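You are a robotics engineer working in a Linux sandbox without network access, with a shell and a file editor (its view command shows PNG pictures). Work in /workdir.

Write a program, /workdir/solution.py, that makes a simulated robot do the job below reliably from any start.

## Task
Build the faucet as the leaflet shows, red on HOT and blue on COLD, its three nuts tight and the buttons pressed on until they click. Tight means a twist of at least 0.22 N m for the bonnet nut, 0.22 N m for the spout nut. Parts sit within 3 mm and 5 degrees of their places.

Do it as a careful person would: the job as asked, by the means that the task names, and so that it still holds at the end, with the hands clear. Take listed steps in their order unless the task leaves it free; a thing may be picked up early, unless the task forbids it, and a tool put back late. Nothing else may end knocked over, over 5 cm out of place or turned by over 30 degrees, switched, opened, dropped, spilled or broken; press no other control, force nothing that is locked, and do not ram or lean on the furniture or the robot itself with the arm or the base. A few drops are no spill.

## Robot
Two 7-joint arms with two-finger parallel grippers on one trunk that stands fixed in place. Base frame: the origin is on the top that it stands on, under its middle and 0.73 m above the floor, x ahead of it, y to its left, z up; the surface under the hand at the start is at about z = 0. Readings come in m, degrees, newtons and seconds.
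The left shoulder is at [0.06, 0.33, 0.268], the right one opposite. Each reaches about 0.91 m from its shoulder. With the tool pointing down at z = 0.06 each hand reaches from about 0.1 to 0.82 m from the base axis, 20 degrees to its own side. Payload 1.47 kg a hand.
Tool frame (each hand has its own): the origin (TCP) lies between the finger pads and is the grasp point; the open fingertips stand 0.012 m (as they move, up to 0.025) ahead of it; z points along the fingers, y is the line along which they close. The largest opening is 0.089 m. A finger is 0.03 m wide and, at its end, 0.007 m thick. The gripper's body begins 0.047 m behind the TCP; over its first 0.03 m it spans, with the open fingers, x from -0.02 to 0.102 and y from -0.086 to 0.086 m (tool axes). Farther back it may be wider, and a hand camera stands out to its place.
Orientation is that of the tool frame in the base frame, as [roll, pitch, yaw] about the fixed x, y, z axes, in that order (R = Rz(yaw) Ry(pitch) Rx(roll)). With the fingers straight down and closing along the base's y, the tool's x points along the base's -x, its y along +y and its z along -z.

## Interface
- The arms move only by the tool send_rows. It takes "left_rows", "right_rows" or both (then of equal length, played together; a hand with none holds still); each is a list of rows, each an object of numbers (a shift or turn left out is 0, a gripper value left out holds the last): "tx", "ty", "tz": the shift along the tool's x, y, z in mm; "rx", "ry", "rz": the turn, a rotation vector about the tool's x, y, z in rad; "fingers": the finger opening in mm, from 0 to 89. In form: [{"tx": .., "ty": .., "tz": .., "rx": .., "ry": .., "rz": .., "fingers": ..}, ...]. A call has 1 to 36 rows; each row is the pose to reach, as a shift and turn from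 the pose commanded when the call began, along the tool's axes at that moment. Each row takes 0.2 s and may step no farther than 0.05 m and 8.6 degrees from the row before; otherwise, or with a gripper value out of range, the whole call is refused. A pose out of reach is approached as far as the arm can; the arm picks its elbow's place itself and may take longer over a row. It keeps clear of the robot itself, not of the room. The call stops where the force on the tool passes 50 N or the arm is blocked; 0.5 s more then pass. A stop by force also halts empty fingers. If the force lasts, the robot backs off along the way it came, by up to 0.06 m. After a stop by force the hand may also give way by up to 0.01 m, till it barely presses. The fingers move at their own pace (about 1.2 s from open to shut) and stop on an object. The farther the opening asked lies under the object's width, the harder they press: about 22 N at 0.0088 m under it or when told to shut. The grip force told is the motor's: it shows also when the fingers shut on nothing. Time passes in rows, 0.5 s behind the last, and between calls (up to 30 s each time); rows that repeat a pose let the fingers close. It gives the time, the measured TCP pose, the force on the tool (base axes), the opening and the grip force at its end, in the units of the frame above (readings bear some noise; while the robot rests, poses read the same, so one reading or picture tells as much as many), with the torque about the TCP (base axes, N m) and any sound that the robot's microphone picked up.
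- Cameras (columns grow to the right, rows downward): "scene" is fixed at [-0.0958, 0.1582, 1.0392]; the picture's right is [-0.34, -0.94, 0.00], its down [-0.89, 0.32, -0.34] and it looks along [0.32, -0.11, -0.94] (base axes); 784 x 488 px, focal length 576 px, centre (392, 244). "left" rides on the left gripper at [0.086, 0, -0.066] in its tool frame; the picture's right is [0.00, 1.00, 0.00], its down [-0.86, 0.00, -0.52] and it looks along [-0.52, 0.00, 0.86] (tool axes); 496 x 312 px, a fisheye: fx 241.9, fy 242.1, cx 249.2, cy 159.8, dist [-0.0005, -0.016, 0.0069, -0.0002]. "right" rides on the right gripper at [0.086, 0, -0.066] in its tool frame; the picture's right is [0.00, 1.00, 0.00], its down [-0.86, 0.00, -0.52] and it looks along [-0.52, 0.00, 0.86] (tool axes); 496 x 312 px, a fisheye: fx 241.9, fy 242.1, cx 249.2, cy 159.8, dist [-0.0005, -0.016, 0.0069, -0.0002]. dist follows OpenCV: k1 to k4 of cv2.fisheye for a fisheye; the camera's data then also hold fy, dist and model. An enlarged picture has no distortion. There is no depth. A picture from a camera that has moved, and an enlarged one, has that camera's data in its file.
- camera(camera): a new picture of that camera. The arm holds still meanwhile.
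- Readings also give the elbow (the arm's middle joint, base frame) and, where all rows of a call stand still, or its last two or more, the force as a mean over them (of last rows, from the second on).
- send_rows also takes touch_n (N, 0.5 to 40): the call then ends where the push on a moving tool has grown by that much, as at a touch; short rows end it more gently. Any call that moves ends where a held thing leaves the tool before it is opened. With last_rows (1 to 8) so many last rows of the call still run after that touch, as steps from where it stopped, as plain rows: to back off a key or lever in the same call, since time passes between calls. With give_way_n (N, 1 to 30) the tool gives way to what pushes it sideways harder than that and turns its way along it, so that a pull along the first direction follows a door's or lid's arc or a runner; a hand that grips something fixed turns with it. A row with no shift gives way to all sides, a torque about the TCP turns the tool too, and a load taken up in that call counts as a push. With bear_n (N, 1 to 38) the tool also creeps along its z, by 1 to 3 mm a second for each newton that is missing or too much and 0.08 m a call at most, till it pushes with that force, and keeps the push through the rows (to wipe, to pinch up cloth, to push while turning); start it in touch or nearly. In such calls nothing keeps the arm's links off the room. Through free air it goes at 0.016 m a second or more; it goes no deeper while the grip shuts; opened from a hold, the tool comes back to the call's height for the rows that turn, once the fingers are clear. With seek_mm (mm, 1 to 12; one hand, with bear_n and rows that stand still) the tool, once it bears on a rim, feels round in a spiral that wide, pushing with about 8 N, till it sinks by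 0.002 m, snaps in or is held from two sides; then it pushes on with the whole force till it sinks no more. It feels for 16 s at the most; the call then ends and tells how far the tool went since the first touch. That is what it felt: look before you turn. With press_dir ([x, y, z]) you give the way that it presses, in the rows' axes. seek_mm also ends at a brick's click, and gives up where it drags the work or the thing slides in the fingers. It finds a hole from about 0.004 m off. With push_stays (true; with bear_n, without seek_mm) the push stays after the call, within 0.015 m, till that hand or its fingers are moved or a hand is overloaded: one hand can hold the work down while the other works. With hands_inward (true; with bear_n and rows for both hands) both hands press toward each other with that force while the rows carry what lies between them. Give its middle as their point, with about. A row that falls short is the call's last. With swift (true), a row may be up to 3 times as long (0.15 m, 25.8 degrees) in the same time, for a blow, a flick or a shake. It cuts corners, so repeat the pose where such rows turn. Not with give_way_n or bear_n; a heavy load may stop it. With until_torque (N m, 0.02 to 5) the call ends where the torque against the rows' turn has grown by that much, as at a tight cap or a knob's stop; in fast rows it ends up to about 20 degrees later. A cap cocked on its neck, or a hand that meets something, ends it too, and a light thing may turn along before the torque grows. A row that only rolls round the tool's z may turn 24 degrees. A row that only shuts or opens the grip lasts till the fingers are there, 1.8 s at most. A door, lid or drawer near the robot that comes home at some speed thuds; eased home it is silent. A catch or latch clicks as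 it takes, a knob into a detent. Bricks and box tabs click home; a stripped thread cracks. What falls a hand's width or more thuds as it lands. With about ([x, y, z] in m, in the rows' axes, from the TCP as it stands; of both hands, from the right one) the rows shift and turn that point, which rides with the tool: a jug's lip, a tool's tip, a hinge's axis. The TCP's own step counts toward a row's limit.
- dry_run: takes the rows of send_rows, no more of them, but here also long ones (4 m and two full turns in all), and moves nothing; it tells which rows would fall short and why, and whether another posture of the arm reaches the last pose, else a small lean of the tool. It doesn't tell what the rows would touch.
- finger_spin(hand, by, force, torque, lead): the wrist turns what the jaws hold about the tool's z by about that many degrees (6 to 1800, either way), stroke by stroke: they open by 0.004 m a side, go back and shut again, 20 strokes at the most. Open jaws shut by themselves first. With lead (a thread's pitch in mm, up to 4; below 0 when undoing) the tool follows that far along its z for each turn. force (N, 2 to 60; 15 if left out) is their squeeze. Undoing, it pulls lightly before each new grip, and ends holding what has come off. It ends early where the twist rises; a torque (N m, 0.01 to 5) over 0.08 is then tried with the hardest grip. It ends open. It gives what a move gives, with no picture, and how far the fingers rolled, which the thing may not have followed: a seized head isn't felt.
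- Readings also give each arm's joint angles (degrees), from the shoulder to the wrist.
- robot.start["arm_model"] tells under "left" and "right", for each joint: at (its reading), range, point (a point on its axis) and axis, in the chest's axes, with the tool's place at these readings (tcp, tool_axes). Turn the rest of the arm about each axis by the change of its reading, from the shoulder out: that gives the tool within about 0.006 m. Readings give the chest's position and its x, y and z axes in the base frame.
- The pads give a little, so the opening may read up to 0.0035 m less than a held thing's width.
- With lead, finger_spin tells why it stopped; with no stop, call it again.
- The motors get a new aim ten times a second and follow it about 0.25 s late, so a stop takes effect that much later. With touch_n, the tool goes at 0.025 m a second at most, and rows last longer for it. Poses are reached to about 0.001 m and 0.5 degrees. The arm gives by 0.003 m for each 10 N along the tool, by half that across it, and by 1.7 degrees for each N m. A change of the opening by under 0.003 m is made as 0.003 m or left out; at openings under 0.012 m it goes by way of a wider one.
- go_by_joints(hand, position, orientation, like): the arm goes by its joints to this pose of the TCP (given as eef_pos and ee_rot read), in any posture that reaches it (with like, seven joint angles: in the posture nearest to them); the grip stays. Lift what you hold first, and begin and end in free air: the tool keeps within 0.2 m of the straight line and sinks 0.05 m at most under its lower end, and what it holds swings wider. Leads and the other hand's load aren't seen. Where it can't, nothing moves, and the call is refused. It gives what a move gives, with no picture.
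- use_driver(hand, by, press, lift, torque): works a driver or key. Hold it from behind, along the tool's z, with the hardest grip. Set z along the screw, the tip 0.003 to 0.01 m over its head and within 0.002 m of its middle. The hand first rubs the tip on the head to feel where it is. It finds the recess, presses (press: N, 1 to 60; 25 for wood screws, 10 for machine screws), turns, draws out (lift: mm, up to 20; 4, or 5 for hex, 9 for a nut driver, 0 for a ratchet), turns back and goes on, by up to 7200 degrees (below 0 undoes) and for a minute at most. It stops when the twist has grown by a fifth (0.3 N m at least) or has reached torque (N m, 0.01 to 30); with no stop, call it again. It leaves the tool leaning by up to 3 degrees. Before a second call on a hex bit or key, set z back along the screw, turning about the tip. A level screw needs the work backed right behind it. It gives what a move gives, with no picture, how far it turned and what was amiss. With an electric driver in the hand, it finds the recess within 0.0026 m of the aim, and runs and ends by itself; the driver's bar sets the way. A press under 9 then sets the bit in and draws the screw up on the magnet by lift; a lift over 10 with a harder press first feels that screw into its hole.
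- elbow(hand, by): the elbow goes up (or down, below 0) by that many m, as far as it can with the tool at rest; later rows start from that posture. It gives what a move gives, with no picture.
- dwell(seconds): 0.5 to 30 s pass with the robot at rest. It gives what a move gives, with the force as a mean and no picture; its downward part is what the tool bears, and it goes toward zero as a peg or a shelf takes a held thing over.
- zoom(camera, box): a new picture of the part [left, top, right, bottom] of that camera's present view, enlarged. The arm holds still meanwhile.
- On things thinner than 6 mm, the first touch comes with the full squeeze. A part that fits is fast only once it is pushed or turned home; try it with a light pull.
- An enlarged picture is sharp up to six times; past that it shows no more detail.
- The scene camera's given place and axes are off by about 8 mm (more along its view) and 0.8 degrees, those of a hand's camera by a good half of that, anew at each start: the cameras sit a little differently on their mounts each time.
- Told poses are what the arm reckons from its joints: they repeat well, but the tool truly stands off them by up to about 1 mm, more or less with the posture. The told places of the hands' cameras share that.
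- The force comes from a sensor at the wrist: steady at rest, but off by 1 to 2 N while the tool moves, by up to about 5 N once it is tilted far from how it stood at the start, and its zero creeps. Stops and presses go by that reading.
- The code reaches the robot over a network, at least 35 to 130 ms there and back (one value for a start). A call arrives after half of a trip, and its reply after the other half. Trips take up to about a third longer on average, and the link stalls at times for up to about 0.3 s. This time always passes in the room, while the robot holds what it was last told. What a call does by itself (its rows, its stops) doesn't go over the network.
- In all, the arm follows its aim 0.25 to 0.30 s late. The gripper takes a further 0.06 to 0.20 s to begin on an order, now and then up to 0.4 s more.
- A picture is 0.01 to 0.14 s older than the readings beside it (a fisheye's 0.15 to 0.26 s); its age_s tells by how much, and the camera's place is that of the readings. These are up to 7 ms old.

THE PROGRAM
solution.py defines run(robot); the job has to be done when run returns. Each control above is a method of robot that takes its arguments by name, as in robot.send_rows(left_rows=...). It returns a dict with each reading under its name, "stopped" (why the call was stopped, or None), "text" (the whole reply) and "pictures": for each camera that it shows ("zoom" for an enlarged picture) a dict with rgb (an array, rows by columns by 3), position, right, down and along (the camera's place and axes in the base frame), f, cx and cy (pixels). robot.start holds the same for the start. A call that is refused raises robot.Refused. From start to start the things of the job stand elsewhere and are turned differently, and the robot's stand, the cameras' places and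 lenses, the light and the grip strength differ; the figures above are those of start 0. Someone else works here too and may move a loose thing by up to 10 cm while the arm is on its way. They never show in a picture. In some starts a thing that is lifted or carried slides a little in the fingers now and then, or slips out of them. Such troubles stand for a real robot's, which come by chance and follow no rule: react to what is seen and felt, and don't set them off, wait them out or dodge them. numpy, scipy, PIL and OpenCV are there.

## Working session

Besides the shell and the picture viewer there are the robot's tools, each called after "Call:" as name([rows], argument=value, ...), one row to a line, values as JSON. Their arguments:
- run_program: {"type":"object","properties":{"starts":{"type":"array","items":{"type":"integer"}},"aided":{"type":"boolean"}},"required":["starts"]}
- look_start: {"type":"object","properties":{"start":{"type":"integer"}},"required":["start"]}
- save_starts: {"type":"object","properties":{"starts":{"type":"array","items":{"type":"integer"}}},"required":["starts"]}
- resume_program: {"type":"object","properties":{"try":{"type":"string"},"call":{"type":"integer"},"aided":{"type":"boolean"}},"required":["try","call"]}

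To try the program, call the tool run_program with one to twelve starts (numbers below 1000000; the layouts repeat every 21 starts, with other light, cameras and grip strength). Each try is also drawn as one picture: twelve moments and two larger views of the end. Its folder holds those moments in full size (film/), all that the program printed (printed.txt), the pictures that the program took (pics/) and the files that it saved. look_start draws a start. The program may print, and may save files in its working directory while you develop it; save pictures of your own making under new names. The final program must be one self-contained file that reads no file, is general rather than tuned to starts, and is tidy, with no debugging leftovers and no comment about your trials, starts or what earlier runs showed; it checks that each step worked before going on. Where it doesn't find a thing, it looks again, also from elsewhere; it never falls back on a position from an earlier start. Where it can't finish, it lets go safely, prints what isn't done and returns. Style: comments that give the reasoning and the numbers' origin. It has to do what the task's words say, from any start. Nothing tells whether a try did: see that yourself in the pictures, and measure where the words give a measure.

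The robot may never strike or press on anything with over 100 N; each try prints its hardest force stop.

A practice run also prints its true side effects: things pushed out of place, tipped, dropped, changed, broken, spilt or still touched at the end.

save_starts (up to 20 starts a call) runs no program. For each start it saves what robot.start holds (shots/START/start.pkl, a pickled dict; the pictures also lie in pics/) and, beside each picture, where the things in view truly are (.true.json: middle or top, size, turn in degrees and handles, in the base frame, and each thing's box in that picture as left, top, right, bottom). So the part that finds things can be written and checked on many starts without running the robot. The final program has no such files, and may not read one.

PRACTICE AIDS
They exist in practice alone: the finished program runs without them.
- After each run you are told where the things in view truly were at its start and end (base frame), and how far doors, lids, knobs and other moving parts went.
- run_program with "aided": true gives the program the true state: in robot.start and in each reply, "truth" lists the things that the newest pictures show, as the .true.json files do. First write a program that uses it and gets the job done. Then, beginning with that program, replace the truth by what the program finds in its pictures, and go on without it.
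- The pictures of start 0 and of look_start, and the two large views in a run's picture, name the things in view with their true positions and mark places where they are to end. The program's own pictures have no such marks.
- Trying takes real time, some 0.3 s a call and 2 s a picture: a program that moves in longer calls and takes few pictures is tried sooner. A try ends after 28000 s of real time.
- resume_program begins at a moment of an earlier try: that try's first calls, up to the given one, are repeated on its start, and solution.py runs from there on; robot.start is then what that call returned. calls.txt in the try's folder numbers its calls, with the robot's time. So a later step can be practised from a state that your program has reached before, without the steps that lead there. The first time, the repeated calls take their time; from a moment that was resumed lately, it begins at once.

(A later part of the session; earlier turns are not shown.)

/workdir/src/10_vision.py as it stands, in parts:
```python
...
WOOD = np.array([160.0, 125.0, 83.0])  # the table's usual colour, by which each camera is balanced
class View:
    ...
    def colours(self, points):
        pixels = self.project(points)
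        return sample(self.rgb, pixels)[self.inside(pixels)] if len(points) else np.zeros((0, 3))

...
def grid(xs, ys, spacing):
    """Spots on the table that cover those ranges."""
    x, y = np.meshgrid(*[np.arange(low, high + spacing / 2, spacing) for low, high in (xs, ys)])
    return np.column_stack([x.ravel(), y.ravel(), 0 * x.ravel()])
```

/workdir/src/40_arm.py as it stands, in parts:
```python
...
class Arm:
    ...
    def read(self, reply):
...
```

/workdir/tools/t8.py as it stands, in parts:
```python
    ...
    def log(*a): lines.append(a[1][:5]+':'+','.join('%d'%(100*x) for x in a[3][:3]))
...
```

```bash
cd /workdir && cat src/60_handle.py
```

```text
# ---------------------------------------------------------------- picking up and passing on

FINGER_PLAY = 12.0  # how much wider than a part the jaws open for it
MEETING_PLACE = np.array([330.0, 0.0, 280.0])  # over the stand, where both arms are at ease even when level


class Handler(Lookout):
    """Gets a part into a hand, the right way up."""

    def grasp_pose(self, hold, floors):
        """The tool on a loose part, drawn back to keep the tips off what it rests on; and by how much."""
        pose = hold.tool(hold.part.foot, hold.part.frame)
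        tips = [[x, side * (hold.width / 2 + 8), fingertip(hold.width)] for x in (-15, 15) for side in (-1, 1)]
        back = max(0, rise_needed(pose.tcp + tips @ pose.axes.T, floors, 1.6)) / -pose.axes[2, 2]
        return pose.back(back), back

    def grasps(self, part, holds):
        """The ways to take a part that leave room for the hand, easiest first. Each is an arm, the
        poses from which it looks at the part and at which it grips, and the hold."""
        floors, things = self.bench.around(part)
        things = nearby(part.middle, things, 250)
        top, options = at_height(part.middle, part.top), []
        for hold in holds:
            pose, back = self.grasp_pose(hold, floors)
            poses, room = [pose], np.inf
            while back <= hold.spare and room > 1.5 and len(poses) < 9:
                points = poses[-1].hand(hold.width + FINGER_PLAY)
                room = min(room, clearance(points, things), clearance(points, COLUMNS) - 4,
                           np.inf if clearance(points, floors) > 0 else 0)
                # It backs along the fingers' line, until the camera has a view and nothing is overhead.
                if len(poses) > 3 and not roofed(points, things):
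                    break
                poses.append(poses[-1].back(28) if poses[1:] else hold.approach(pose))
            if not (3 < len(poses) < 9 and room > 1.5):
                continue
            hover = poses[-1]
            sight = clearance(np.linspace(top, hover.tcp + hover.axes @ CAMERA_PLACE, 12)[1:], things + COLUMNS)
            # In degrees of lean, roughly: room for the fingers and for the camera's view count most.
            cost = (angle_between(pose.axes[:, 2], -UP) * 0.5 + abs(wrap(hold.pitch, 90)) * (0.5 + 8 / part.height)
                    + 2 * max(0, 10 - room) + np.clip(part.radius - sight, 0, 20) + 0.5 * abs(hold.width - part.kind.widths[hold.end or TOP])
                    + 100 * (not hold.ready) + 60 * (hold.end == TOP and not hold.ready)
                    + sum(40 for yaw in part.failed_yaws if abs(wrap(pose.yaw - yaw, 180)) < 25))
            options += [(cost + 0.2 * max(0, strain + 30) + 0.02 * abs(arm.wrist_turn(pose)) + 3 * arm.parked
                         + 0.015 * flat(pose.tcp - arm.shoulder), arm, [hover, pose], hold)
                        for arm in self.arms for strain in [max(arm.strain(pose), arm.strain(hover))] if strain <= 0]
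        chosen = []
        for _, arm, (hover, pose), hold in sorted(options, key=lambda option: option[0]):
            if not any(arm is rival and abs(wrap(pose.yaw - other.yaw)) < 40 and abs(pose.lean - other.lean) < 12
                       for rival, (_, other), _ in chosen):
                chosen.append((arm, [hover, pose], hold))
        return chosen

    def proper_grasps(self, part):
        """The plate is too long to be lifted clear of the deck by a leaning hand, or from under its edge."""
        holds = table_holds(part)
        if part.kind_name == "plate" and part.top < 20:
            holds = [hold for hold in holds if abs(wrap(hold.pitch, 180)) < 10 and not roofed(part.outline(), self.bench.stand())]
        return self.grasps(part, holds)

    def unblock(self, part):
        """Makes room around a part: sets a loose neighbour aside, or else slides the part itself."""
        for other in self.bench.parts:
            if other is not part and other.foot is not None and not other.done \
                    and flat(other.middle - part.middle) < part.extent + other.extent + 50:
                foot, other.foot = other.foot, None
                helps = self.proper_grasps(part)
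                other.foot = foot
                if helps and other.axis[2] > 0.99 and not first_floor(other.kind_name) and self.proper_grasps(other):
                    log("set aside", other.name)
                    return self.set_down(self.pick(other))
        self.slide(part)

    def slide(self, part):
        """Slides a part to where there is room, with one corner of the shut fingers: hooked into the
        plate's or the ring's hole, or pressing on the top of anything else."""
        start, top = part.foot, at_height(part.middle, part.top)
        others = self.bench.around(part)[1] + COLUMNS
        shadows = [thing[:3] + [-np.inf] + thing[4:] for thing in others]  # under the deck there is no room either
        outline = part.outline() * [1, 1, 0] + UP
        moves = []
        for distance, direction in product((25, 45, 70), range(0, 360, 15)):
            rooms = [clearance(outline + d * heading(direction), shadows) for d in range(0, distance + 1, 5)]
            if min(rooms) > min(rooms[0], 2) - 0.5:
                moves.append((0.4 * distance - min(rooms[-1], 35), distance * heading(direction)))
        ways = []
        for cost, move in sorted(moves, key=lambda move: move[0])[:8]:
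            part.foot = start + move
            cost += 100 * (not self.proper_grasps(part))
            part.foot = start
            for yaw, lean in product(range(0, 360, 20), (22, 34, -22, -34)):
                pose = Pose(top, yaw, lean)
                pose = pose.moved(-pose.axes @ [-15 * np.sign(lean), 0, fingertip(0)])
                poses = [pose.moved(75 * UP), pose, pose.moved(1.3 * move)]
                room = min(clearance(p.hand(0) - 5 * UP, others) for p in poses[1:])
                # The corner's steep side leads, as its flat side would ride up out of a hole.
                askew = abs(wrap(yaw + 180 * (lean > 0) - bearing(move)))
                ways += [(cost + 3 * max(0, 10 - room) + 0.2 * max(0, strain + 30) + 0.3 * askew + abs(lean) / 3, arm, poses, move)
                         for arm in self.arms for strain in [max(map(arm.strain, poses))] if room > 0 > strain]
        arm, poses, move = self.reachable([way[1:] for way in sorted(ways, key=lambda way: way[0])])
        log("slide", part.name, arm.name, poses[1], move)
        self.go(arm, poses[0], fingers=40)
        self.look_closely(arm, part)
        pose = poses[1].moved(part.foot - start)
        arm.fingers(0)
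        arm.line(pose.moved(25 * UP))
        if arm.feel(pose.moved(-5 * UP), 4, 1.5):
            arm.send([arm.pose] * 4 + arm.between(arm.pose, arm.pose.moved(move), 4), bear_n=4, press_dir=(-UP @ arm.axes).tolist())
            play = 0.0
        else:
            play = 10.0  # from the hole's middle to its wall
            arm.feel(arm.pose.moved(move + play * unit(move)), 12)
        log("slid", play, arm.tcp - pose.tcp, arm.force)
        part.foot = part.foot + at_height(arm.tcp - pose.tcp, 0) - play * unit(move)
        arm.line(arm.pose.moved(-play / 3 * unit(move)))
        arm.line(arm.pose.moved(75 * UP))

    def grip(self, arm, hold, foot, frame):
        """Shuts the jaws on a part that has this pose."""
        arm.fingers(0)
        log("gripped", hold.part.name, arm.gap, arm.reply[arm.name + "_finger_force"], arm.force)
        if not hold.width - 5.5 < arm.gap < hold.width + 4:  # the pads give by up to 3.5 mm, and rubber by more
            arm.fingers(hold.width + FINGER_PLAY)
            raise Trouble("the fingers did not close on it")
        # The jaws centre the part between them, and square it to their faces.
        arm.hold = hold._replace(foot=np.where([1, 0, 1], (foot - arm.tcp) @ arm.axes, hold.foot))

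    def line_up(self, part):
        """Brings a hand to where it sees that the part is as the grasp was planned for."""
        for _ in range(4):
            ways = self.proper_grasps(part)
            if len(ways) < 3 or part.failed_yaws[1:]:
                ways += self.grasps(part, makeshift_holds(part))
            if not ways:
                self.unblock(part)
                continue
            arm, (hover, _), hold = self.reachable(ways)
            log("plan", part.name, arm.name, hover, "end", hold.end, "pitch", hold.pitch, len(ways))
            self.go(arm, hover, fingers=hold.width + FINGER_PLAY)
            if self.look_closely(arm, part) < 5:
                return arm, hold
        raise Trouble("the hand does not get lined up with it")

    def pick(self, part):
        try:
            arm, hold = self.line_up(part)
        except Trouble:
            part.lose(part.last_place if part.foot is None else part.middle)
            raise
        pose, _ = self.grasp_pose(hold, self.bench.around(part)[0])
        hover, foot, frame = arm.pose, part.foot, part.frame
        part.failed_yaws.append(pose.yaw)
        part.lose(part.middle)
        try:
            if (arm.feel(hold.approach(pose).back(10), 15, 15) or arm.feel(pose, 8)) and np.linalg.norm(arm.tcp - pose.tcp) > 2.5:
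                log("met", arm.tcp - pose.tcp, arm.force)
                raise Trouble("the fingers met something on their way to it")
            self.grip(arm, hold, foot, frame)
            part.failed_yaws = []
            dev_lifted(self, arm)
            if roofed(arm.body(pose), self.bench.things()):
                arm.move([pose.moved(3 * UP)] + arm.between(pose.moved(3 * UP), hover.moved(3 * UP), 6))
                return arm
            arm.send(arm.between(arm.pose, pose.moved(30 * UP), 6))
            if arm.tcp[2] < pose.tcp[2] + 20:  # folded up close to its shoulder, the arm can rise only outward
                log("outward", arm.tcp - pose.tcp, arm.joints)
                arm.line(hover, 6)
        except Trouble:
            arm.line(hover)
            raise
        return arm

    def set_down(self, arm):
        """Puts the held part on the freest spot of the table nearby."""
        part, hold = arm.hold.part, arm.hold
        rest = turn([0, np.radians(14), 0]) if part.kind_name == "spout" else LEVEL  # on its hub and its nozzle
        things, ways = self.bench.obstacles()[1:] + COLUMNS, []
        spots = grid((150, 500), (-400, 400), 25)
        rooms = plan_distances(spots, things).min(1)
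        for index in np.argsort(0.05 * flat(spots - arm.tcp) - np.minimum(rooms, 70))[:25]:
            for yaw in range(0, 360, 30):
                frame, offset = part.stance(yawed(yaw) @ (rest if hold.ready else part.frame))
                pose = hold.tool(spots[index] + offset, frame)
                room = min(clearance(arm.body(p), things) for p in (pose, pose.moved(50 * UP)))
                if room > 10 and arm.strain(pose) < -10 and not roofed(arm.body(pose), things):
                    ways.append((0.05 * flat(pose.tcp - arm.tcp) - min(room, 50) + 0.05 * abs(arm.wrist_turn(pose)), pose))
        _, (above, pose), _ = self.reachable([(arm, [pose.moved(12 * UP), pose], None)
                                              for _, pose in sorted(ways, key=lambda way: way[0])])
        self.go(arm, above)
        for _ in range(2):  # the force's reading may jump by a few newtons as the hand sets off
            if not arm.feel(pose.moved(-3 * UP), 5, 1.5) or arm.tcp[2] < pose.tcp[2] + 2:
                break
        log("set down", part.name, arm.held_pose()[0], arm.tcp - pose.tcp, arm.force)
        self.let_go(arm)
        arm.line(hold.approach(arm.pose))
        self.bench.record(part, Fit(1.0, part.foot + (pose.tcp[2] - hold.tool(part.foot, part.frame).tcp[2]) * UP, part.frame))

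    def let_go(self, arm):
        part, width = arm.hold.part, arm.hold.width
        part.foot, part.frame = arm.held_pose()
        arm.hold = None
        arm.fingers(width + 8)

    def meetings(self, giver, taker):
        """Ways to pass a part on, as the giver's pose, and the taker's hold and pose; easiest first.
        The hands point at each other, or form a V that is open at the top."""
        hold, things, options = giver.hold, self.bench.things(), []
        for take in next_holds(hold):
            between = unit(hold.frame[2] - take.frame[2])  # in the part's axes, from the giver to the taker
            for spin in range(0, 360, 15):
                toward = [0.0, -giver.side, 0.0]
                frame = frame_around(np.array(toward)) @ yawed(spin) @ frame_around(between).T
                foot = MEETING_PLACE - frame @ (hold.frame.T @ (fingertip(hold.width) * UP - hold.foot))
                give, pose = hold.tool(foot, frame), take.tool(foot, frame)
                room = hand_distances((pose.back(5).hand(take.width + 8) - give.tcp) @ give.axes, hold.width).min()
                strain = max(giver.strain(give), taker.strain(pose), taker.strain(pose.back(150)))
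                if room > -2 and strain < 0 and clearance(np.vstack([giver.body(give), pose.hand(89)]), things) > 15:
                    # Best with the fingers pointing down, and the cameras on top.
                    options.append((sum(60 * p.axes[2, 2] - 30 * p.axes[2, 0] + 0.1 * abs(arm.wrist_turn(p))
                                        for arm, p in ((giver, give), (taker, pose))) + 5 * max(0, 3 - room), give, take, pose))
        return [option[1:] for option in sorted(options, key=lambda option: option[0])]

    def hand_over(self, giver):
        """Passes a part that was picked up on its side or upside down to the other hand."""
        taker = self.arms[giver is self.arms[0]]
        part = giver.hold.part
        for give, take, pose in self.meetings(giver, taker)[:8]:
            self.make_room(giver)
            if giver.can_follow(giver.route(give, self.bench.obstacles())):
                self.go(giver, give)
                giver.raise_elbow()
                if taker.can_follow(taker.route(pose.back(150), self.bench.obstacles()) + [pose]):
                    break
        else:
            raise Trouble("the hands cannot meet")
        log("meet", part.name, give, pose, take.end)
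        self.travel(taker, pose.back(150), fingers=89)
        taker.raise_elbow()
        try:
            self.take_over(giver, taker, take)
        finally:
            empty = giver if taker.hold else taker
            empty.line(empty.pose.back(40), 8)
            empty.line(empty.pose.back(100))
            self.park(empty)
        part.frame = LEVEL if take.end == TOP else DOWNWARD
        return taker

    def take_over(self, giver, taker, take):
        """The two arms disagree by up to 4 mm, so the taker goes by what it sees itself."""
        part, (foot, frame) = take.part, giver.held_pose()
        middle, views = foot + frame @ part.centre, []
        for aside in (-40, 40):
            pose = take.tool(foot, frame).back(30 + part.extent / 2 + part.height / 2)
            taker.line(pose.moved(aside * pose.axes[:, 1]))
            views.append(taker.zoom(middle, min(part.extent, 100) + 16))
        turns = LEVEL if part.kind.period else frame_around(frame[:, 2]).T[:2]
        fit = fit_outline(views, part.kind.model, foot, frame, 9, np.diag([5.0, 5.0, 5.0]), turns, giver.hides)
        keep_all("meet", part.name, views, foot, frame, giver.tcp, giver.axes, giver.gap)
        log("met", part.name, fit.score, "off", (fit.foot + fit.frame @ part.centre - middle) @ pose.axes, angle_between(fit.frame[:, 2], frame[:, 2]), true_hold(giver))
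        if fit.score < 0.3:
            raise Trouble("the other hand does not see it between the fingers")
        pose = take.tool(fit.foot, fit.frame)
        taker.line(take.approach(pose), fingers=take.width + 8)
        taker.feel(pose.back(5), 5, 3.0)
        if taker.feel(pose, 4, 0.7):  # on a short part, the two pairs of fingertips meet
            taker.line(taker.pose.back(0.8))
        short = (pose.tcp - taker.tcp) @ pose.axes[:, 2]
        log("felt", short, take.spare, taker.force, giver.force)
        if short > take.spare:
            raise Trouble("the other hand does not get its fingers around it")
        self.grip(taker, take, fit.foot, fit.frame)
        width, giver.hold = giver.hold.width, None
        giver.fingers(width + FINGER_PLAY)
        log("passed", taker.force, giver.force)
```

```bash
cd /workdir && cat src/70_job.py src/90_run.py src/dev.py src/dev_drop.py src/dev_run.py; cat tools/build.sh
```

```text
# ---------------------------------------------------------------- the job

NUT_TORQUE = 0.32  # N m: the 0.22 asked for, with a margin for the wrist sensor's drift
THREAD_PITCH = 1.5
SPOUT_DRAG = 2.0  # how far its nut takes the spout along, clockwise, as it gets tight
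# The fingers' gap for pressing a part home, clear of the post or stem that sticks out through it.
STRADDLE = {"plate": 40, "ring": 32, "spout": 32, "shroud": 14, "handle": 12}


class Job(Handler):
    def place(self, arm, part, height):
        """The point at that height on the axis of the part's post, as this arm reckons it."""
        return at_height(arm.posts[self.bench.side(part.post)], height)

    def square_yaw(self, part):
        return bearing(self.bench.frame[:, 0]) + {"plate": 90, "spout": 180}.get(part.kind_name, 0)

    def fitting_frame(self, arm):
        """The held part's turn on its post: square to the stand, and the easiest for the arm."""
        part, things = arm.hold.part, self.bench.things() + COLUMNS
        points = hand_points(arm.hold.width + 8)
        points = points[points[:, 2] < -15]

        def cost(frame):
            pose = arm.hold.tool(self.place(arm, part, part.kind.stop), frame)
            room = clearance(pose.tcp + points @ pose.axes.T, things)
            # The posts were measured with the wrist within 70 degrees of the working yaw.
            return (max(0, abs(wrap(pose.yaw - self.working_yaw(arm))) - 45) + 20 * max(0, 10 - room)
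                    + 0.3 * abs(arm.wrist_turn(pose) - arm.wrist_turn(arm.pose)) + 50 * max(0, arm.strain(pose) + 5))

        square = self.square_yaw(part) + SPOUT_DRAG * (part.kind_name == "spout")
        return min(map(yawed, square + np.arange(0, 360, part.kind.period or 5)), key=cost)

    def measure_on_post(self, arm, part, frame):
        """The part's best fit anywhere along its post; the seat wins unless another is clearly better."""
        kind, place = part.kind, self.place(arm, part, 0)
        view = arm.zoom(at_height(place, kind.seat + part.height), 34 + kind.period / 12)
        model, turns = (kind.model.hub(), []) if part.kind_name == "spout" else (kind.model, [UP] * bool(kind.period))
        fits = [self.bench.rate(part, [view], fit_outline([view], model, at_height(place, z), frame, 2,
                                                          np.diag([0.5, 0.5, 2]), turns))
                for z in np.arange(kind.seat, kind.entry + 3, 4)]
        keep("after", part.name, view, place, frame, arm.tcp, arm.axes, arm.gap, truth_of(part))
        log("on post", part.name, fits[0].score, fits[0].foot - at_height(place, kind.seat), "best", max(fits, key=by_score)[:2], "yaw", bearing(fits[0].frame[:, 0]), truth_of(part))
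        return max(fits, key=lambda fit: fit.score * (1.2 if fit is fits[0] else 1))

    def lower(self, arm):
        """Brings the held part over its post and down as far as the hand can take it."""
        part, frame = arm.hold.part, self.fitting_frame(arm)
        kind, spout = part.kind, part.kind_name == "spout"
        self.go(arm, arm.hold.tool(self.place(arm, part, kind.entry + 15), frame))
        self.look_in_hand(arm)
        arm.feel(arm.hold.tool(self.place(arm, part, kind.entry + 3), frame), 4)
        goal = arm.hold.tool(self.place(arm, part, kind.stop - 1), frame).tcp[2]
        # A push of over 5 N swivels the spout in the pads. Once well on its post, it is left to the fingertips.
        force, deep_enough = (5, POST_TOP[0] - 12) if spout else (12, kind.stop + 2)
        for attempt in range(3):
            arm.feel(arm.pose.at_height(goal), force, 1.5, give_way_n=1)  # the chamfers then steer the hand
            height = arm.held_pose()[0][2]
            log("lowered", part.name, arm.held_pose()[0] - self.place(arm, part, 0), "force", arm.force, arm.pose[1:], true_hold(arm))
            if height < deep_enough or attempt == 2:
                break
            arm.send([arm.pose] * 2, bear_n=min(force, 8), seek_mm=4, press_dir=(-UP @ arm.axes).tolist())
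            log("sought", part.name, arm.held_pose()[0] - self.place(arm, part, 0), "force", arm.force)
            arm.line(arm.pose.moved(UP))
        if spout:  # if it has swivelled, its hub is higher than the hand reckons
            height = max(height, self.measure_on_post(arm, part, frame).foot[2] - 3)
        if height > max(deep_enough, kind.entry - (20 if spout else 4)):
            arm.line(arm.pose.moved((kind.entry + 10 - arm.held_pose()[0][2]) * UP), 6)
            raise Trouble("it does not go onto its post")
        self.let_go(arm)
        part.on_post = True

    def go_over_post(self, arm, part, height, gap):
        """Brings the empty hand upright over the part's post, and only there changes the fingers' gap."""
        pose = Pose(self.place(arm, part, height), arm.pose.yaw)
        if flat(arm.tcp - pose.tcp) > 25 and (part.kind_name != "spout" or not part.on_post):
            pose = pose._replace(yaw=self.working_yaw(arm))
        self.go(arm, pose, margin=8)
        if abs(arm.gap - gap) > 3:
            arm.fingers(gap)

    def tighten(self, arm, part):
        """Runs a nut down with the wrist, which turns about the tool's own axis."""
        kind = part.kind
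        reach = kind.tips + fingertip(kind.widths[TOP])  # from the nut's foot to the TCP
        place = self.place(arm, part, min(part.foot[2], kind.stop + 1) + reach)
        if np.linalg.norm(arm.tcp - place) > 15:
            self.go_over_post(arm, part, place[2] + 30, kind.widths[TOP] + FINGER_PLAY)
        pose = Pose(place, arm.pose.yaw)
        arm.line(pose.moved(3 * UP))
        arm.line(pose)
        for _ in range(6):  # a call makes two to three of the four and a half turns
            stopped = arm.command("finger_spin", by=1440, force=15, torque=NUT_TORQUE, lead=THREAD_PITCH)
            log("spin", arm.pose, arm.tcp[2] - reach, arm.gap, arm.reply[arm.name + "_ft_torque"])
            if stopped and arm.tcp[2] - reach > kind.seat + 3.5:  # askew: turned back, it drops into the thread's start
                arm.command("finger_spin", by=-450, force=30, lead=-THREAD_PITCH)
            elif stopped and "torque asked for" in stopped:
                return
        raise Trouble("it does not get tight")

    def press(self, arm, part):
        """Pushes a part home with the fingertips; tells whether it then feels seated."""
        gap, kind = STRADDLE.get(part.kind_name, 0), part.kind
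        reach = part.height + fingertip(gap)  # from the part's foot to the TCP
        self.go_over_post(arm, part, max(kind.entry, part.top) + fingertip(gap) + 10, gap)
        arm.feel(arm.pose.at_height(kind.seat + reach - 14), 25, 1.2)  # the arm gives by 8 mm under that force
        log("pressed", part.name, arm.tcp[2] - reach - kind.seat, arm.force)
        return abs(arm.tcp[2] - reach - kind.seat) < 2.5

    def seal_is_in(self, arm, part):
        """Straight down its bore, a seal that lies flat is a black ring around the brass floor."""
        top = self.place(arm, part, part.kind.seat + part.height)
        pose = Pose(top, self.working_yaw(arm), 17)
        self.go(arm, pose._replace(tcp=at_height(top, 240) - pose.axes @ CAMERA_PLACE), fingers=45)
        view = arm.zoom(top, 18)
        ring, floor = (view.share("black", top + radius * heading(np.arange(0, 360, 10.0))) for radius in (7, 1.5))
        keep("bore", part.name, view, top, truth_of(part))
        log("bore", ring, floor, truth_of(part))
        return ring > 0.7 and floor < 0.5

    def see_on_post(self, arm, part):
        """Looks whether the part is on its post, and notes how it sits there."""
        if part.kind_name == "seal":
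            fit = Fit(float(self.seal_is_in(arm, part)), self.place(arm, part, part.kind.seat), LEVEL)
        else:
            self.go_over_post(arm, part, 185, max(arm.gap, 45))
            fit = self.measure_on_post(arm, part, yawed(part.yaw))
        part.foot, part.frame, part.on_post = fit.foot, fit.frame, True
        if fit.score < 0.33:
            part.lose(self.place(arm, part, part.kind.entry))
        return part.on_post

    def sits_right(self, arm, part):
        if not self.see_on_post(arm, part):
            raise Trouble("it is not on its post")
        askew = abs(wrap(part.yaw - self.square_yaw(part), 90)) if part.kind_name == "handle" else 0
        return abs(part.foot[2] - part.kind.seat) < 2.5 and askew < 3.5

    def square_spout(self, arm):
        """Tells whether the spout still points straight ahead after its nut was tightened. If not,
        shutting the jaws around its tube turns it back."""
        (spout,) = self.bench.named("spout")
        foot, square = self.place(arm, spout, spout.kind.seat), yawed(self.square_yaw(spout))
        self.go(arm, Pose(at_height(foot + square @ [90, 0, 0], 250), self.working_yaw(arm)), fingers=60)
        view = arm.zoom(foot + square @ [75, 0, 45], 100)
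        turned = [square @ yawed(angle) for angle in np.arange(-20, 20.1, 0.5)]
        spout.frame = max(turned, key=lambda frame: best_shift(view, *SPOUT.outline(foot, frame, view.eye), 0.5, 0.4)[1])
        keep("spout", "spout", view, foot, square, truth_of(spout))
        log("spout yaw", wrap(spout.yaw - self.square_yaw(spout)), truth_of(spout), self.square_yaw(spout))
        if abs(wrap(spout.yaw - self.square_yaw(spout))) < 3:
            return True
        pose = tube_hold(spout, 90, 0, 0).tool(foot, square @ yawed(SPOUT_DRAG / 2))
        self.go(arm, pose.moved(50 * UP), fingers=89)
        arm.feel(pose, 8)
        arm.fingers(20)
        arm.fingers(60)
        arm.line(pose.moved(50 * UP))
        return False

    def finish(self, arm, part):
        """Makes a part that is on its post fast, and checks it. What does not sit right is taken
        off again by the next attempt, except for a nut, which that one tightens anew."""
        if part.kind_name.endswith("nut"):
            self.tighten(arm, part)
            part.done = self.sits_right(arm, part) and (part.kind_name != "spout nut" or self.square_spout(arm))
        elif part.kind_name in ("spout", "button"):
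            part.on_post = self.press(arm, part) or self.sits_right(arm, part)
            part.done = part.on_post and (part.kind_name == "spout" or "snap" in arm.heard)
        else:
            if not (seated := self.sits_right(arm, part)):
                self.press(arm, part)
                seated = self.sits_right(arm, part)
            part.on_post = part.done = seated
        if not part.done:
            raise Trouble("it does not sit right")
        part.foot = self.place(arm, part, part.kind.seat)

    def empty_hands(self):
        for arm in self.arms:
            if arm.hold:
                self.set_down(arm)

    def fit(self, part):
        """One attempt to fit a part, from wherever the last attempt left it."""
        self.empty_hands()
        arm = min(self.arms, key=lambda arm: arm.parked)
        if part.foot is None:
            fell_at_post = part.last_place is not None and flat(part.last_place - self.place(arm, part, 0)) < 20
            if not (fell_at_post and self.see_on_post(arm, part)):
                self.find(part)
        if not part.on_post:
            arm = self.pick(part)
            if arm.hold.end is None:
                self.set_down(arm)
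                arm = self.pick(part)
            if arm.hold.end is None:
                raise Trouble("it lies so that no hand gets a good hold of it")
            while not arm.hold.ready:
                arm = self.hand_over(arm)
            self.lower(arm)
        self.finish(arm, part)

    def build(self):
        persist("the survey", self.survey, 3)
        for part in self.bench.parts:
            for arm in self.arms:
                arm.heard = ""
            persist("the " + part.name, lambda: self.fit(part), 10)

    def withdraw(self):
        persist("putting a part down", self.empty_hands, 3)
        for arm in self.arms:
            persist("clearing the hands", lambda: self.park(arm), 3)


def persist(name, step, attempts):
    for _ in range(attempts):
        try:
            return step()
        except Trouble as trouble:
            print(f"Trouble with {name}: {trouble}")
    raise Trouble(f"{attempts} attempts at {name} have failed")


def run(robot):
    job = Job(robot)
    for stage in (job.build, job.withdraw):
        try:
            stage()
        except Trouble as trouble:
            print("Giving up:", trouble)
    missing = [part.name for part in job.bench.parts if not part.done]
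    print("Not done: " + ", ".join(missing) if missing else "The faucet is built.")


import pickle, os, time
np.set_printoptions(precision=1, suppress=True, linewidth=250)
DEV = dict(calls=0, truth={}, clock=0.0)
def fmt(a):
    if isinstance(a, (float, np.floating)): return "%.2f" % a
    if isinstance(a, (tuple, list)): return "(" + " ".join(fmt(x) for x in a) + ")"
    if isinstance(a, dict): return " ".join(str(k) + "=" + fmt(x) for k, x in a.items())
    return str(a)
def log(*a):
    if a[0] == "dry ok": return
    with open("log.txt", "a") as f: _print("[%d %.0fs]" % (DEV["calls"], DEV["clock"]), *[fmt(x) for x in a], file=f)
import builtins; _print = builtins.print
def print(*a): _print(*a); log("PRINT", *a)
def sounds(r):
    known = ("stops so far", "clock", "left", "right", "chest", "head pan")
    return [l[:330].replace("; the commanded pose is now the measured one", "") for l in r["text"].split("\n") if not l.startswith(known) and "changed by as much" not in l and l.strip()]
def log_reply(arm):
    s = sounds(arm.reply)
    if s: log("   reply", s)
TRUE_NAME = {"plate": "cover plate", "diverter": "spray diverter", "ring": "bearing ring", "spout": "swivel spout", "seal": "valve seal", "shroud": "valve shroud", "handle": "cross handle"}
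def truths(part):
    n = TRUE_NAME.get(part.kind_name, part.name if part.kind_name in ("cartridge", "button") else part.kind_name)
    return [t for t in DEV.get("latest", []) if t["name"] == n]
def truth_of(part): return [(np.array(t["centre"]) * 1000, t["foot_top_z"][0] * 1000, t["yaw"], t["tilt"]) for t in truths(part)]
def true_hold(arm):
    T = truth_of(arm.hold.part)
    if not T: return ""
    foot, frame = arm.held_pose(); c = foot + frame @ ([83, 0, 41.5] if arm.hold.part.kind_name == "spout" else [0, 0, arm.hold.part.height / 2])
    t = min(T, key=lambda t: np.linalg.norm(t[0] - c))
    return "TRUE shift %s tilt %s" % ((t[0] - c) @ arm.axes, t[3])
class Counting:
    def __init__(self, robot): self.r = robot; self.start = robot.start; self.Refused = robot.Refused
    def __getattr__(self, name):
        def call(**kw):
            DEV["calls"] += 1; out = getattr(self.r, name)(**kw)
            if out.get("truth"): DEV["latest"] = out["truth"]
            DEV["clock"] = out.get("clock", DEV["clock"])
            return out
        return call
def keep(tag, kind, view, *rest):
    d = dict(view.__dict__); d.pop("fields"); d["rgb"] = cv2.imencode(".png", view.rgb[..., ::-1])[1]
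    with open("kept.pkl", "ab") as f: pickle.dump((DEV["calls"], tag, kind, d, rest), f)
def keep_all(tag, kind, views, *rest):
    for v in views: keep(tag, kind, v, *rest)
def dev_lifted(job, arm): pass
def packed(v):
    d = dict(v.__dict__); d["fields"] = {}; d["rgb"] = cv2.imencode(".png", v.rgb)[1]; return d
def unpacked(d):
    v = View.__new__(View); v.__dict__.update(d); v.rgb = cv2.imdecode(d["rgb"], 1); return v
def save_state(job):
    if not os.path.exists("first.pkl"): pickle.dump({(a.name, s): [packed(v) for v in vs] for (a, s), vs in job.first_views.items()}, open("first.pkl", "wb"))
    P = job.bench.parts
    st = dict(bench={k: v for k, v in job.bench.__dict__.items() if k != "parts"}, parts=[{k: v for k, v in p.__dict__.items() if k != "kind"} for p in P],
              arms=[dict(mount=a.mount, parked=a.parked, gains=a.gains, posts=a.posts, lens=a.lens, bias=a.bias, heard=a.heard) for a in job.arms],
              holds=[a.hold and (P.index(a.hold.part), tuple(a.hold[1:])) for a in job.arms], calls=DEV["calls"])
    pickle.dump(st, open("state_%d.pkl" % DEV["calls"], "wb"))
def restore(job, path):
    st = pickle.load(open(path, "rb")); job.bench.__dict__.update(st["bench"]); DEV["calls"] += st["calls"]
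    for p, d in zip(job.bench.parts, st["parts"]): p.__dict__.update(d)
    for a, d, h in zip(job.arms, st["arms"], st["holds"]):
        a.__dict__.update(d); a.hold = h and Hold(job.bench.parts[h[0]], *h[1]); a.read(a.reply); a.resume()
    names = {a.name: a for a in job.arms}
    job.first_views = {(names[n], s): [unpacked(d) for d in ds] for (n, s), ds in pickle.load(open(os.path.dirname(path) + "/first.pkl", "rb")).items()}
    return job
def resumed(robot, path):
    robot = Counting(robot)
    robot.start = dict(robot.dwell(seconds=0.5), pictures=pickle.load(open("/workdir/shots/0/start.pkl", "rb"))["pictures"])
    return restore(Job(robot), path)
_fit, _run = Job.fit, run
def fit(self, part):
    if part.done: return
    save_state(self); log("=====", part.name, "cpu", time.process_time()); return _fit(self, part)
Job.fit = fit
def guarded(f):
    try: f()
    except Exception:
        import traceback; log("CRASH", traceback.format_exc()); raise
def carry_on(robot, path, upto=99):
    job = resumed(robot, path); job.survey = lambda: None
    def go():
        try: job.build()
        except Trouble as t: print("Giving up:", t)
        job.withdraw()
    guarded(go)

_lower, FORCED = Job.lower, set()
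def lower(self, arm):
    part = arm.hold.part
    rng = np.random.default_rng(int(abs(arm.posts[0][0] + arm.tcp[1]) * 1000) + SEED)
    if part.name in FORCED or rng.random() > CHANCE.get(part.kind_name, CHANCE["other"]): return _lower(self, arm)
    FORCED.add(part.name)
    goal = arm.hold.tool(self.place(arm, part, part.kind.entry + 15), self.fitting_frame(arm))
    route = arm.route(goal, self.bench.obstacles())
    if not arm.can_follow(route): return _lower(self, arm)
    k = rng.integers(1, len(route))
    if k > 20: arm.move(route[:k - 20]); route = route[k - 20:]; k = 20
    rows = arm.rows(route[:k + 1])
    for r in rows[k - 1:]: r["fingers"] = float(arm.hold.width + 8)
    arm.call("send_rows", **{arm.name + "_rows": rows}); arm.resume()
    log("FORCED", part.name, k, len(route), route[k - 1].tcp + route[k - 1].axes @ arm.hold.foot)
    arm.fingers(0)
    log("STILL HELD"); return _lower(self, arm)
Job.lower = lower
def build(self):
    persist("the survey", self.survey, 3)
    for part in self.bench.parts:
        if part.kind_name in ("handle", "button") and not [p for p in self.bench.named("cartridge") if p.post == part.post][0].done: continue
        if part.kind_name == "spout nut" and not self.bench.named("spout")[0].done: continue
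        for arm in self.arms: arm.heard = ""
        try: persist("the " + part.name, lambda: self.fit(part), 4)
        except Trouble as t: self.robot.camera(camera="scene"); log("FAILED", part.name, truth_of(part))
Job.build = build
SEED, CHANCE = 1, {"other": 0.6, "plate": 1}
def run(robot): guarded(lambda: _run(Counting(robot)))


def run(robot): guarded(lambda: _run(Counting(robot)))
#!/bin/bash
# build.sh [dev run file]  (no argument: final program)
cd /workdir
if [ -n "$1" ]; then cat src/[0-9]*.py src/dev.py src/$1.py > solution.py; else cat src/[0-9]*.py | python3 tools/strip_log.py > solution.py; fi
python3 -c "import ast;ast.parse(open('solution.py').read())"
```

```bash
cd /workdir && ls tools runs && cat tools/off.py tools/why.py tools/t8.py tools/t38.py tools/t33.py tools/s.sh
```

```text
runs:
002_start1
003_start0
004_start0
005_start0
006_start0
007_start13
008_start0
009_start0
010_start0
011_start0
012_start0
013_start0
014_start0
015_start0
016_start0
017_start0
018_start0
019_start0
020_start0
021_start0
022_start0
023_start0
023_start1
023_start2
023_start4
024_start11
024_start13
024_start15
024_start17
024_start3
024_start5
024_start7
024_start9
025_start0
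025_start3
025_start4
025_start9
026_start0
027_start0
027_start3
027_start4
027_start9
028_start11
028_start13
028_start15
028_start2
028_start3
028_start7
029_start3
030_start3
031_start21
031_start22
031_start23
031_start26
031_start27
031_start29
032_start26
033_start26
034_start26
035_start22
035_start29
035_start5
035_start6
036_start1
036_start2
036_start3
036_start4
037_start24
038_start0

tools:
an1.py
an2.py
an3.py
an4.py
an5.py
an6.py
build.sh
devlib.py
fk.py
geo.py
last.sh
mont.py
off.py
ortho_scene.py
s.sh
sec.sh
strip_log.py
sub.py
t1.py
t10.py
t11.py
t12.py
t13.py
t14.py
t15.py
t16.py
t17.py
t18.py
t19.py
t2.py
t20.py
t21.py
t3.py
t30.py
t31.py
t32.py
t33.py
t34.py
t35.py
t36.py
t37.py
t38.py
t4.py
t5.py
t6.py
t7.py
t8.py
t9.py
truth.py
why.py
"""offline harness: exec the sources, load kept views"""
import glob,pickle,sys,time
src="".join(open(f).read() for f in sorted(glob.glob('/workdir/src/[0-9]*.py')) if True)+open('/workdir/src/dev.py').read()
exec(compile(src,'solution','exec'))
def log(*a): pass
def kept(run,tag=None,kind=None):
    out=[]
    for path in sorted(glob.glob('/workdir/runs/%s*/kept.pkl'%run)):
        f=open(path,'rb')
        while True:
            try: c,t,k,d,rest=pickle.load(f)
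            except EOFError: break
            if (tag and t!=tag) or (kind and k!=kind): continue
            v=View.__new__(View); v.__dict__.update(d); v.fields={}; v.rgb=np.ascontiguousarray(cv2.imdecode(d['rgb'],1)[...,::-1])
            n=path.split('/')[-2]
            out.append((n[:3]+'s'+n[9:]+':%d'%c,k,v,rest))
    return out
def draw(v,sets,gamma=1.0,label=''):
    im=np.ascontiguousarray((255*(v.rgb[...,::-1]/255.)**gamma).astype(np.uint8))
    for pts,col in sets:
        for p in v.project(pts):
            if abs(p).max()<5000: cv2.circle(im,tuple(np.int32(np.round(p*8))),9,col,-1,cv2.LINE_AA,3)
    cv2.putText(im,label,(4,18),0,0.6,(0,255,0),2)
    return im
def ol(v,model,fit,col=(0,255,0)): return model.outline(fit.foot,fit.frame,v.eye)[0],col
def sheet(ims,cols,size,path='/workdir/v/a.png'):
    t=[]
    for im in ims:
        s=size/max(im.shape[:2]); r=cv2.resize(im,None,fx=s,fy=s,interpolation=cv2.INTER_AREA if s<1 else cv2.INTER_CUBIC)
        o=np.zeros((size,size,3),np.uint8); o[:r.shape[0],:r.shape[1]]=r[:size,:size]; t.append(o)
    while len(t)%cols: t.append(0*t[0])
    cv2.imwrite(path,np.vstack([np.hstack(t[k:k+cols]) for k in range(0,len(t),cols)]))
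SURVEYS=['023_start%d'%k for k in (0,1,2,4)]+['024_start%d'%k for k in (3,5,7,9,11,13,15,17)]
def survey_of(run):
    K=[x for x in kept(run,'survey') if x[0].split(':')[0]==run[:3]+'s'+run[9:]]
    return K,pickle.load(open('/workdir/runs/%s/truth.pkl'%run,'rb'))
def crop(v,p,r,sets=(),label='',n=300):
    w=View.__new__(View); w.__dict__.update(v.__dict__); c=v.project(p); h=r*v.px_per_mm(p); s=n/2/h
    w.rgb=cv2.warpAffine(v.rgb,np.array([[s,0,n/2-s*c[0]],[0,s,n/2-s*c[1]]]),(n,n),flags=cv2.INTER_CUBIC); w.f=v.f*s; w.centre=(v.centre-c)*s+n/2
    return draw(w,sets,label=label)
def bench_of(run):
    d=pickle.load(open('/workdir/runs/%s/bench.pkl'%run,'rb')); b=Bench(); P=d.pop('parts'); b.__dict__.update(d)
    for p,(f,fr) in zip(b.parts,P): p.foot,p.frame=f,fr
    return b
exec(open('/workdir/tools/off.py').read())
def log(*a): _print(*[fmt(x) for x in a])
class Fake:
    start=pickle.load(open('/workdir/shots/0/start.pkl','rb'))
def job_of(run,n): return restore(Job(Fake()),'/workdir/runs/%s/state_%d.pkl'%(run,n))
def part_of(job,name): return [p for p in job.bench.parts if p.name==name][0]
def label(job,t):
    b=job.bench
    for n,L in [('stand',b.stand()),('leaflet',b.leaflet),('holder',b.holders),('column',COLUMNS)]+[(p.name,p.prisms()) for p in b.parts if p.foot is not None]:
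        for i,q in enumerate(L):
            if np.allclose(q,t): return '%s%d'%(n,i)
def why(job,p,n=4):
    b=job.bench; floors,things=b.around(p); things=things+COLUMNS; log(p.name,p.foot,'axis',p.axis,'stand',b.middle,'floors',[label(job,f) for f in floors[1:]]); rows=[]; cnt=[0,0,0]
    for hold in table_holds(p):
        pose,back=job.grasp_pose(hold,floors); near=hold.approach(pose); hv=job.hover(near)
        pts=np.vstack([q.hand(hold.width+12) for q in (pose,near)])
        st=min(max(a.strain(pose),a.strain(hv)) for a in job.arms); cnt[0]+=1; cnt[1]+=st<=0; cnt[2]+=back<=hold.spare
        c=[clearance(pts,things),clearance(pts,floors)]
        if st<=0 and back<=hold.spare: rows.append((min(c[0],c[1]+1.5),fmt(pose),'end %d back %.1f/%.1f'%(hold.end,back,hold.spare),fmt(c),label(job,things[np.argmin([clearance(pts,[t]) for t in things])])))
    _print('  holds/reach/depth',cnt)
    for r in sorted(rows,key=lambda r:-r[0])[:n]: _print('  ',*r[1:])
if __name__=='__main__' and len(sys.argv)>3:
    for k in range(1,len(sys.argv),3):
        job=job_of(sys.argv[k],int(sys.argv[k+1])); why(job,part_of(job,sys.argv[k+2]))
ONLY='01234'
exec(open('/workdir/tools/off.py').read())
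def truename(p): return TRUE_NAME.get(p.kind_name, p.name if p.kind_name in ("cartridge","button") else p.kind_name)
for run in SURVEYS[int(sys.argv[1])::2]:
    K,T=survey_of(run); V=[k[2] for k in K]; t=time.time()
    lines=[]
    def log(*a): lines.append(a[1][:5]+':'+','.join('%d'%(100*x) for x in a[3][:3]))
    b=Bench(); ok=b.find_body(V); b.find_leaflet(V); b.read_labels(V); b.find_parts(V)
    bad=[]
    for p in b.parts:
        if p.foot is None: bad.append(p.name+' MISSING'); continue
        c=p.foot+p.frame@[83*(p.kind_name=='spout'),0,0]
        L=[(flat(np.array(x['centre'])*1000-c),x['yaw']) for x in T if x['name']==truename(p)]
        if L:
            d,y=min(L); dy=wrap(p.yaw-y+(90 if p.kind_name=='spout' else 0),p.kind.period) if p.kind.period else 0
            if d>13 or abs(dy)>4: bad.append('%s off %.0f yaw %.0f'%(p.name,d,dy))
    for x in T:
        if not any(p.foot is not None and truename(p)==x['name'] and flat(np.array(x['centre'])*1000-p.foot-p.frame@[83*(p.kind_name=='spout'),0,0])<16 for p in b.parts): bad.append('UNFOUND '+x['name'])
    print(run,ok,b.hot_side,'yaw',round(bearing(b.frame[:,0])),'%.0fs'%(time.time()-t),' '.join(lines),'| nut',b.named('spout nut')[0].foot,bad,flush=True)
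    pickle.dump(dict(b.__dict__,parts=[(p.foot,p.frame) for p in b.parts]),open('/workdir/runs/%s/bench.pkl'%run,'wb'))
"""inspect() offline: wide view -> rough -> identify. args: runs kinds [draw]"""
exec(open('/workdir/tools/t33.py').read())
def inspections(run):
    K=kept(run); 
    for i,k in enumerate(K):
        pass
rows={}; ims=[]
for run in sys.argv[1].split(','):
    W=kept(run,'wide'); P=kept(run,'pair'); call=lambda k:int(k[0].split(':')[1])
    for w in W:
        if not any(x in w[1] for x in sys.argv[2].split(',')): continue
        pr=[p for p in P if 0<call(p)-call(w)<=4]
        if len(pr)<2: continue
        job=job_at(w[0]); b=job.bench; part=part_of(job,w[1]); part.foot=None; spot,T=w[3][:2]; t0=time.time()
        M=[(f,None) for f in b.matches(part,w[2],b.levels(part,spot),max(35,part.extent)) if f.score>0.25]; t1=time.time()
        s=[]; C=part.centre if part.kind_name!='spout' else [83,0,41.5]
        err=lambda f:min([np.linalg.norm(f.foot+f.frame@C-t[0]) for t in T] or [-1])
        for rough,_ in distinct(M,1.5*part.extent,2):
            f=b.identify(part,[p[2] for p in pr[:2]],rough.foot-part.stance(rough.frame)[1])
            s.append('r%.2f e%.0f > %.2f e%.0f t%d'%(rough.score,err(rough),f.score,err(f),angle_between(f.frame[:,2],UP)))
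            if len(sys.argv)>3 and (f.score>.3 or err(rough)<25): ims+=[draw(w[2],[ol(w[2],part.kind.model,rough)],label=w[0]),draw(pr[1][2],[ol(pr[1][2],part.kind.model,f)],label='%.2f'%f.score)]
        near=min([(flat(t[0]-spot),t[3]) for t in T] or [(0,0)])
        _print(w[0],part.name,'true %.0f away t%d'%near,'| %.0fs %.0fs'%(t1-t0,time.time()-t1),' ; '.join(s),flush=True)
if ims: sheet(ims[:16],4,390)
"""identify() on all kept pairs, with the bench as it was"""
exec(open('/workdir/tools/why.py').read().split("if __name__")[0])
def log(*a): pass
def upgraded(job):
    b=job.bench
    def up(L): return [t if len(t)==9 else list(t[:3])+[-np.inf]+list(t[3:]) for t in L]
    b.leaflet,b.holders=up(b.leaflet),up(b.holders); return job
def job_at(key):
    d='%s_start%s'%(key[:3],key[4:].split(':')[0]); c=int(key.split(':')[1])
    n=max(k for k in (int(f.split('_')[-1][:-4]) for f in glob.glob('/workdir/runs/%s/state_*.pkl'%d)) if k<=c)
    return upgraded(job_of(d,n))
def pairs(run):
    K=kept(run,'pair')
    for a,c in zip(K[::2],K[1::2]):
        job=job_at(a[0]); part=part_of(job,a[1]); part.foot=None
        yield a[0],job.bench,part,[a[2],c[2]],a[3][0],a[3][1]
if sys.argv[0].endswith('t33.py'):
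  rows={}
  for run in sys.argv[1].split(','):
    for key,b,part,views,spot,T in pairs(run):
        if len(sys.argv)>2 and not any(w in part.name for w in sys.argv[2].split(',')): continue
        f=b.identify(part,views,spot); mid=f.foot+f.frame@(part.centre if part.kind_name!='spout' else [83,0,41.5])
        t=min(T,key=lambda t:flat(t[0]-spot)) if T else None
        if t is None: s='?%.2f/%d'%(f.score,angle_between(f.frame[:,2],UP))
        elif flat(t[0]-spot)>25 or abs(t[0][2]-spot[2])>70: s='x%.2f'%f.score+(key[3:] if f.score>.4 else '')
        else: s='%s %.2f e%.0f t%d/%d'%(key[3:],f.score,np.linalg.norm(mid-t[0]),round(angle_between(f.frame[:,2],UP)),t[3])
        rows.setdefault(part.kind_name,[]).append(s)
  for k,v in rows.items(): _print(k,' | '.join(v))
#!/bin/bash
# s.sh run "part name" [width]: a part's log, without the routine lines
/workdir/tools/sec.sh $1 "$2" 2000 | grep -v "=====\|] plan\|] gripped\|in hand\|] spin\|fingers rolled\|DROPPED\|slipped out\|] ways\|] dry\|] not at\|reply (stops so far: [0-9]*, the hardest at [0-9]* N)\|] leads.*()$" | sed -E 's/^\[([0-9]*) [0-9]*s\]/\1/; s/  */ /g; s/\. / /g; s/\.\]/]/g; s/\.00([^0-9])/\1/g; s/\[ /[/g; s/([0-9]{2})\.[0-9]+/\1/g; s/ \]/]/g; s/\(0(\.0[0-9])? \[[^]]*\]\) ?//g' | sed "s/ $2//" | grep -v "leads.*()$" | cut -c1-${3:-170}
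```

```bash
cd /workdir && python3 - <<'E'
s=open('tools/t8.py').read()
s=s.replace("def log(*a): lines.append(a[1][:5]+':'+','.join('%d'%(100*x) for x in a[3][:3]))","""def log(*a):
        if a[0]=='refit': lines.append('refit%.2f'%a[1])
        else: lines.append(a[1][:5]+':'+','.join('%d'%(100*x) for x in a[-1][:3]))""")
open('tools/t8.py','w').write(s)
E
(OMP_NUM_THREADS=1 python3 tools/t8.py 0 > /tmp/t8a.txt 2>&1 & OMP_NUM_THREADS=1 python3 tools/t8.py 1 > /tmp/t8b.txt 2>&1; wait); cat /tmp/t8a.txt /tmp/t8b.txt | sed 's/_start/s/; s/True 1 yaw//'
```

```text
Traceback (most recent call last):
  File "/workdir/tools/t8.py", line 10, in <module>
    b=Bench(); ok=b.find_body(V); b.find_leaflet(V); b.read_labels(V); b.find_parts(V)
                                                     ~~~~~~~~~~~~~^^^
  File "solution", line 1232, in read_labels
  File "solution", line 1230, in share
  File "solution", line 1230, in <genexpr>
  File "solution", line 116, in share
AttributeError: 'View' object has no attribute 'gains'
Traceback (most recent call last):
  File "/workdir/tools/t8.py", line 10, in <module>
    b=Bench(); ok=b.find_body(V); b.find_leaflet(V); b.read_labels(V); b.find_parts(V)
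                                                     ~~~~~~~~~~~~~^^^
  File "solution", line 1232, in read_labels
  File "solution", line 1230, in share
  File "solution", line 1230, in <genexpr>
  File "solution", line 116, in share
AttributeError: 'View' object has no attribute 'gains'
```

```bash
cd /workdir && python3 - <<'E'
s=open('tools/t8.py').read()
s=s.replace("    lines=[]\n","""    lines=[]
    for own in {k[1] for k in K}:
        W=[k[2] for k in K if k[1]==own]; g=WOOD/np.median(np.vstack([v.colours(grid((120, 450), (-430, 430), 12)) for v in W]),0)
        for v in W: v.gains=g
""")
open('tools/t8.py','w').write(s)
E
(OMP_NUM_THREADS=1 python3 tools/t8.py 0 > /tmp/t8a.txt 2>&1 & OMP_NUM_THREADS=1 python3 tools/t8.py 1 > /tmp/t8b.txt 2>&1; wait); cat /tmp/t8a.txt /tmp/t8b.txt | sed 's/_start/s/; s/True 1 yaw//'
```

```text
Traceback (most recent call last):
  File "/workdir/tools/t8.py", line 24, in <module>
    print(run,ok,b.hot_side,'yaw',round(bearing(b.frame[:,0])),'%.0fs'%(time.time()-t),' '.join(lines),'| nut',b.named('spout nut')[0].foot,bad,flush=True)
    ~~~~~^^^^^^^^^^^^^^^^^^^^^^^^^^^^^^^^^^^^^^^^^^^^^^^^^^^^^^^^^^^^^^^^^^^^^^^^^^^^^^^^^^^^^^^^^^^^^^^^^^^^^^^^^^^^^^^^^^^^^^^^^^^^^^^^^^^^^^^^^^^^^^^^^^
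TypeError: print() got an unexpected keyword argument 'flush'
Traceback (most recent call last):
  File "/workdir/tools/t8.py", line 24, in <module>
    print(run,ok,b.hot_side,'yaw',round(bearing(b.frame[:,0])),'%.0fs'%(time.time()-t),' '.join(lines),'| nut',b.named('spout nut')[0].foot,bad,flush=True)
    ~~~~~^^^^^^^^^^^^^^^^^^^^^^^^^^^^^^^^^^^^^^^^^^^^^^^^^^^^^^^^^^^^^^^^^^^^^^^^^^^^^^^^^^^^^^^^^^^^^^^^^^^^^^^^^^^^^^^^^^^^^^^^^^^^^^^^^^^^^^^^^^^^^^^^^^
TypeError: print() got an unexpected keyword argument 'flush'
```

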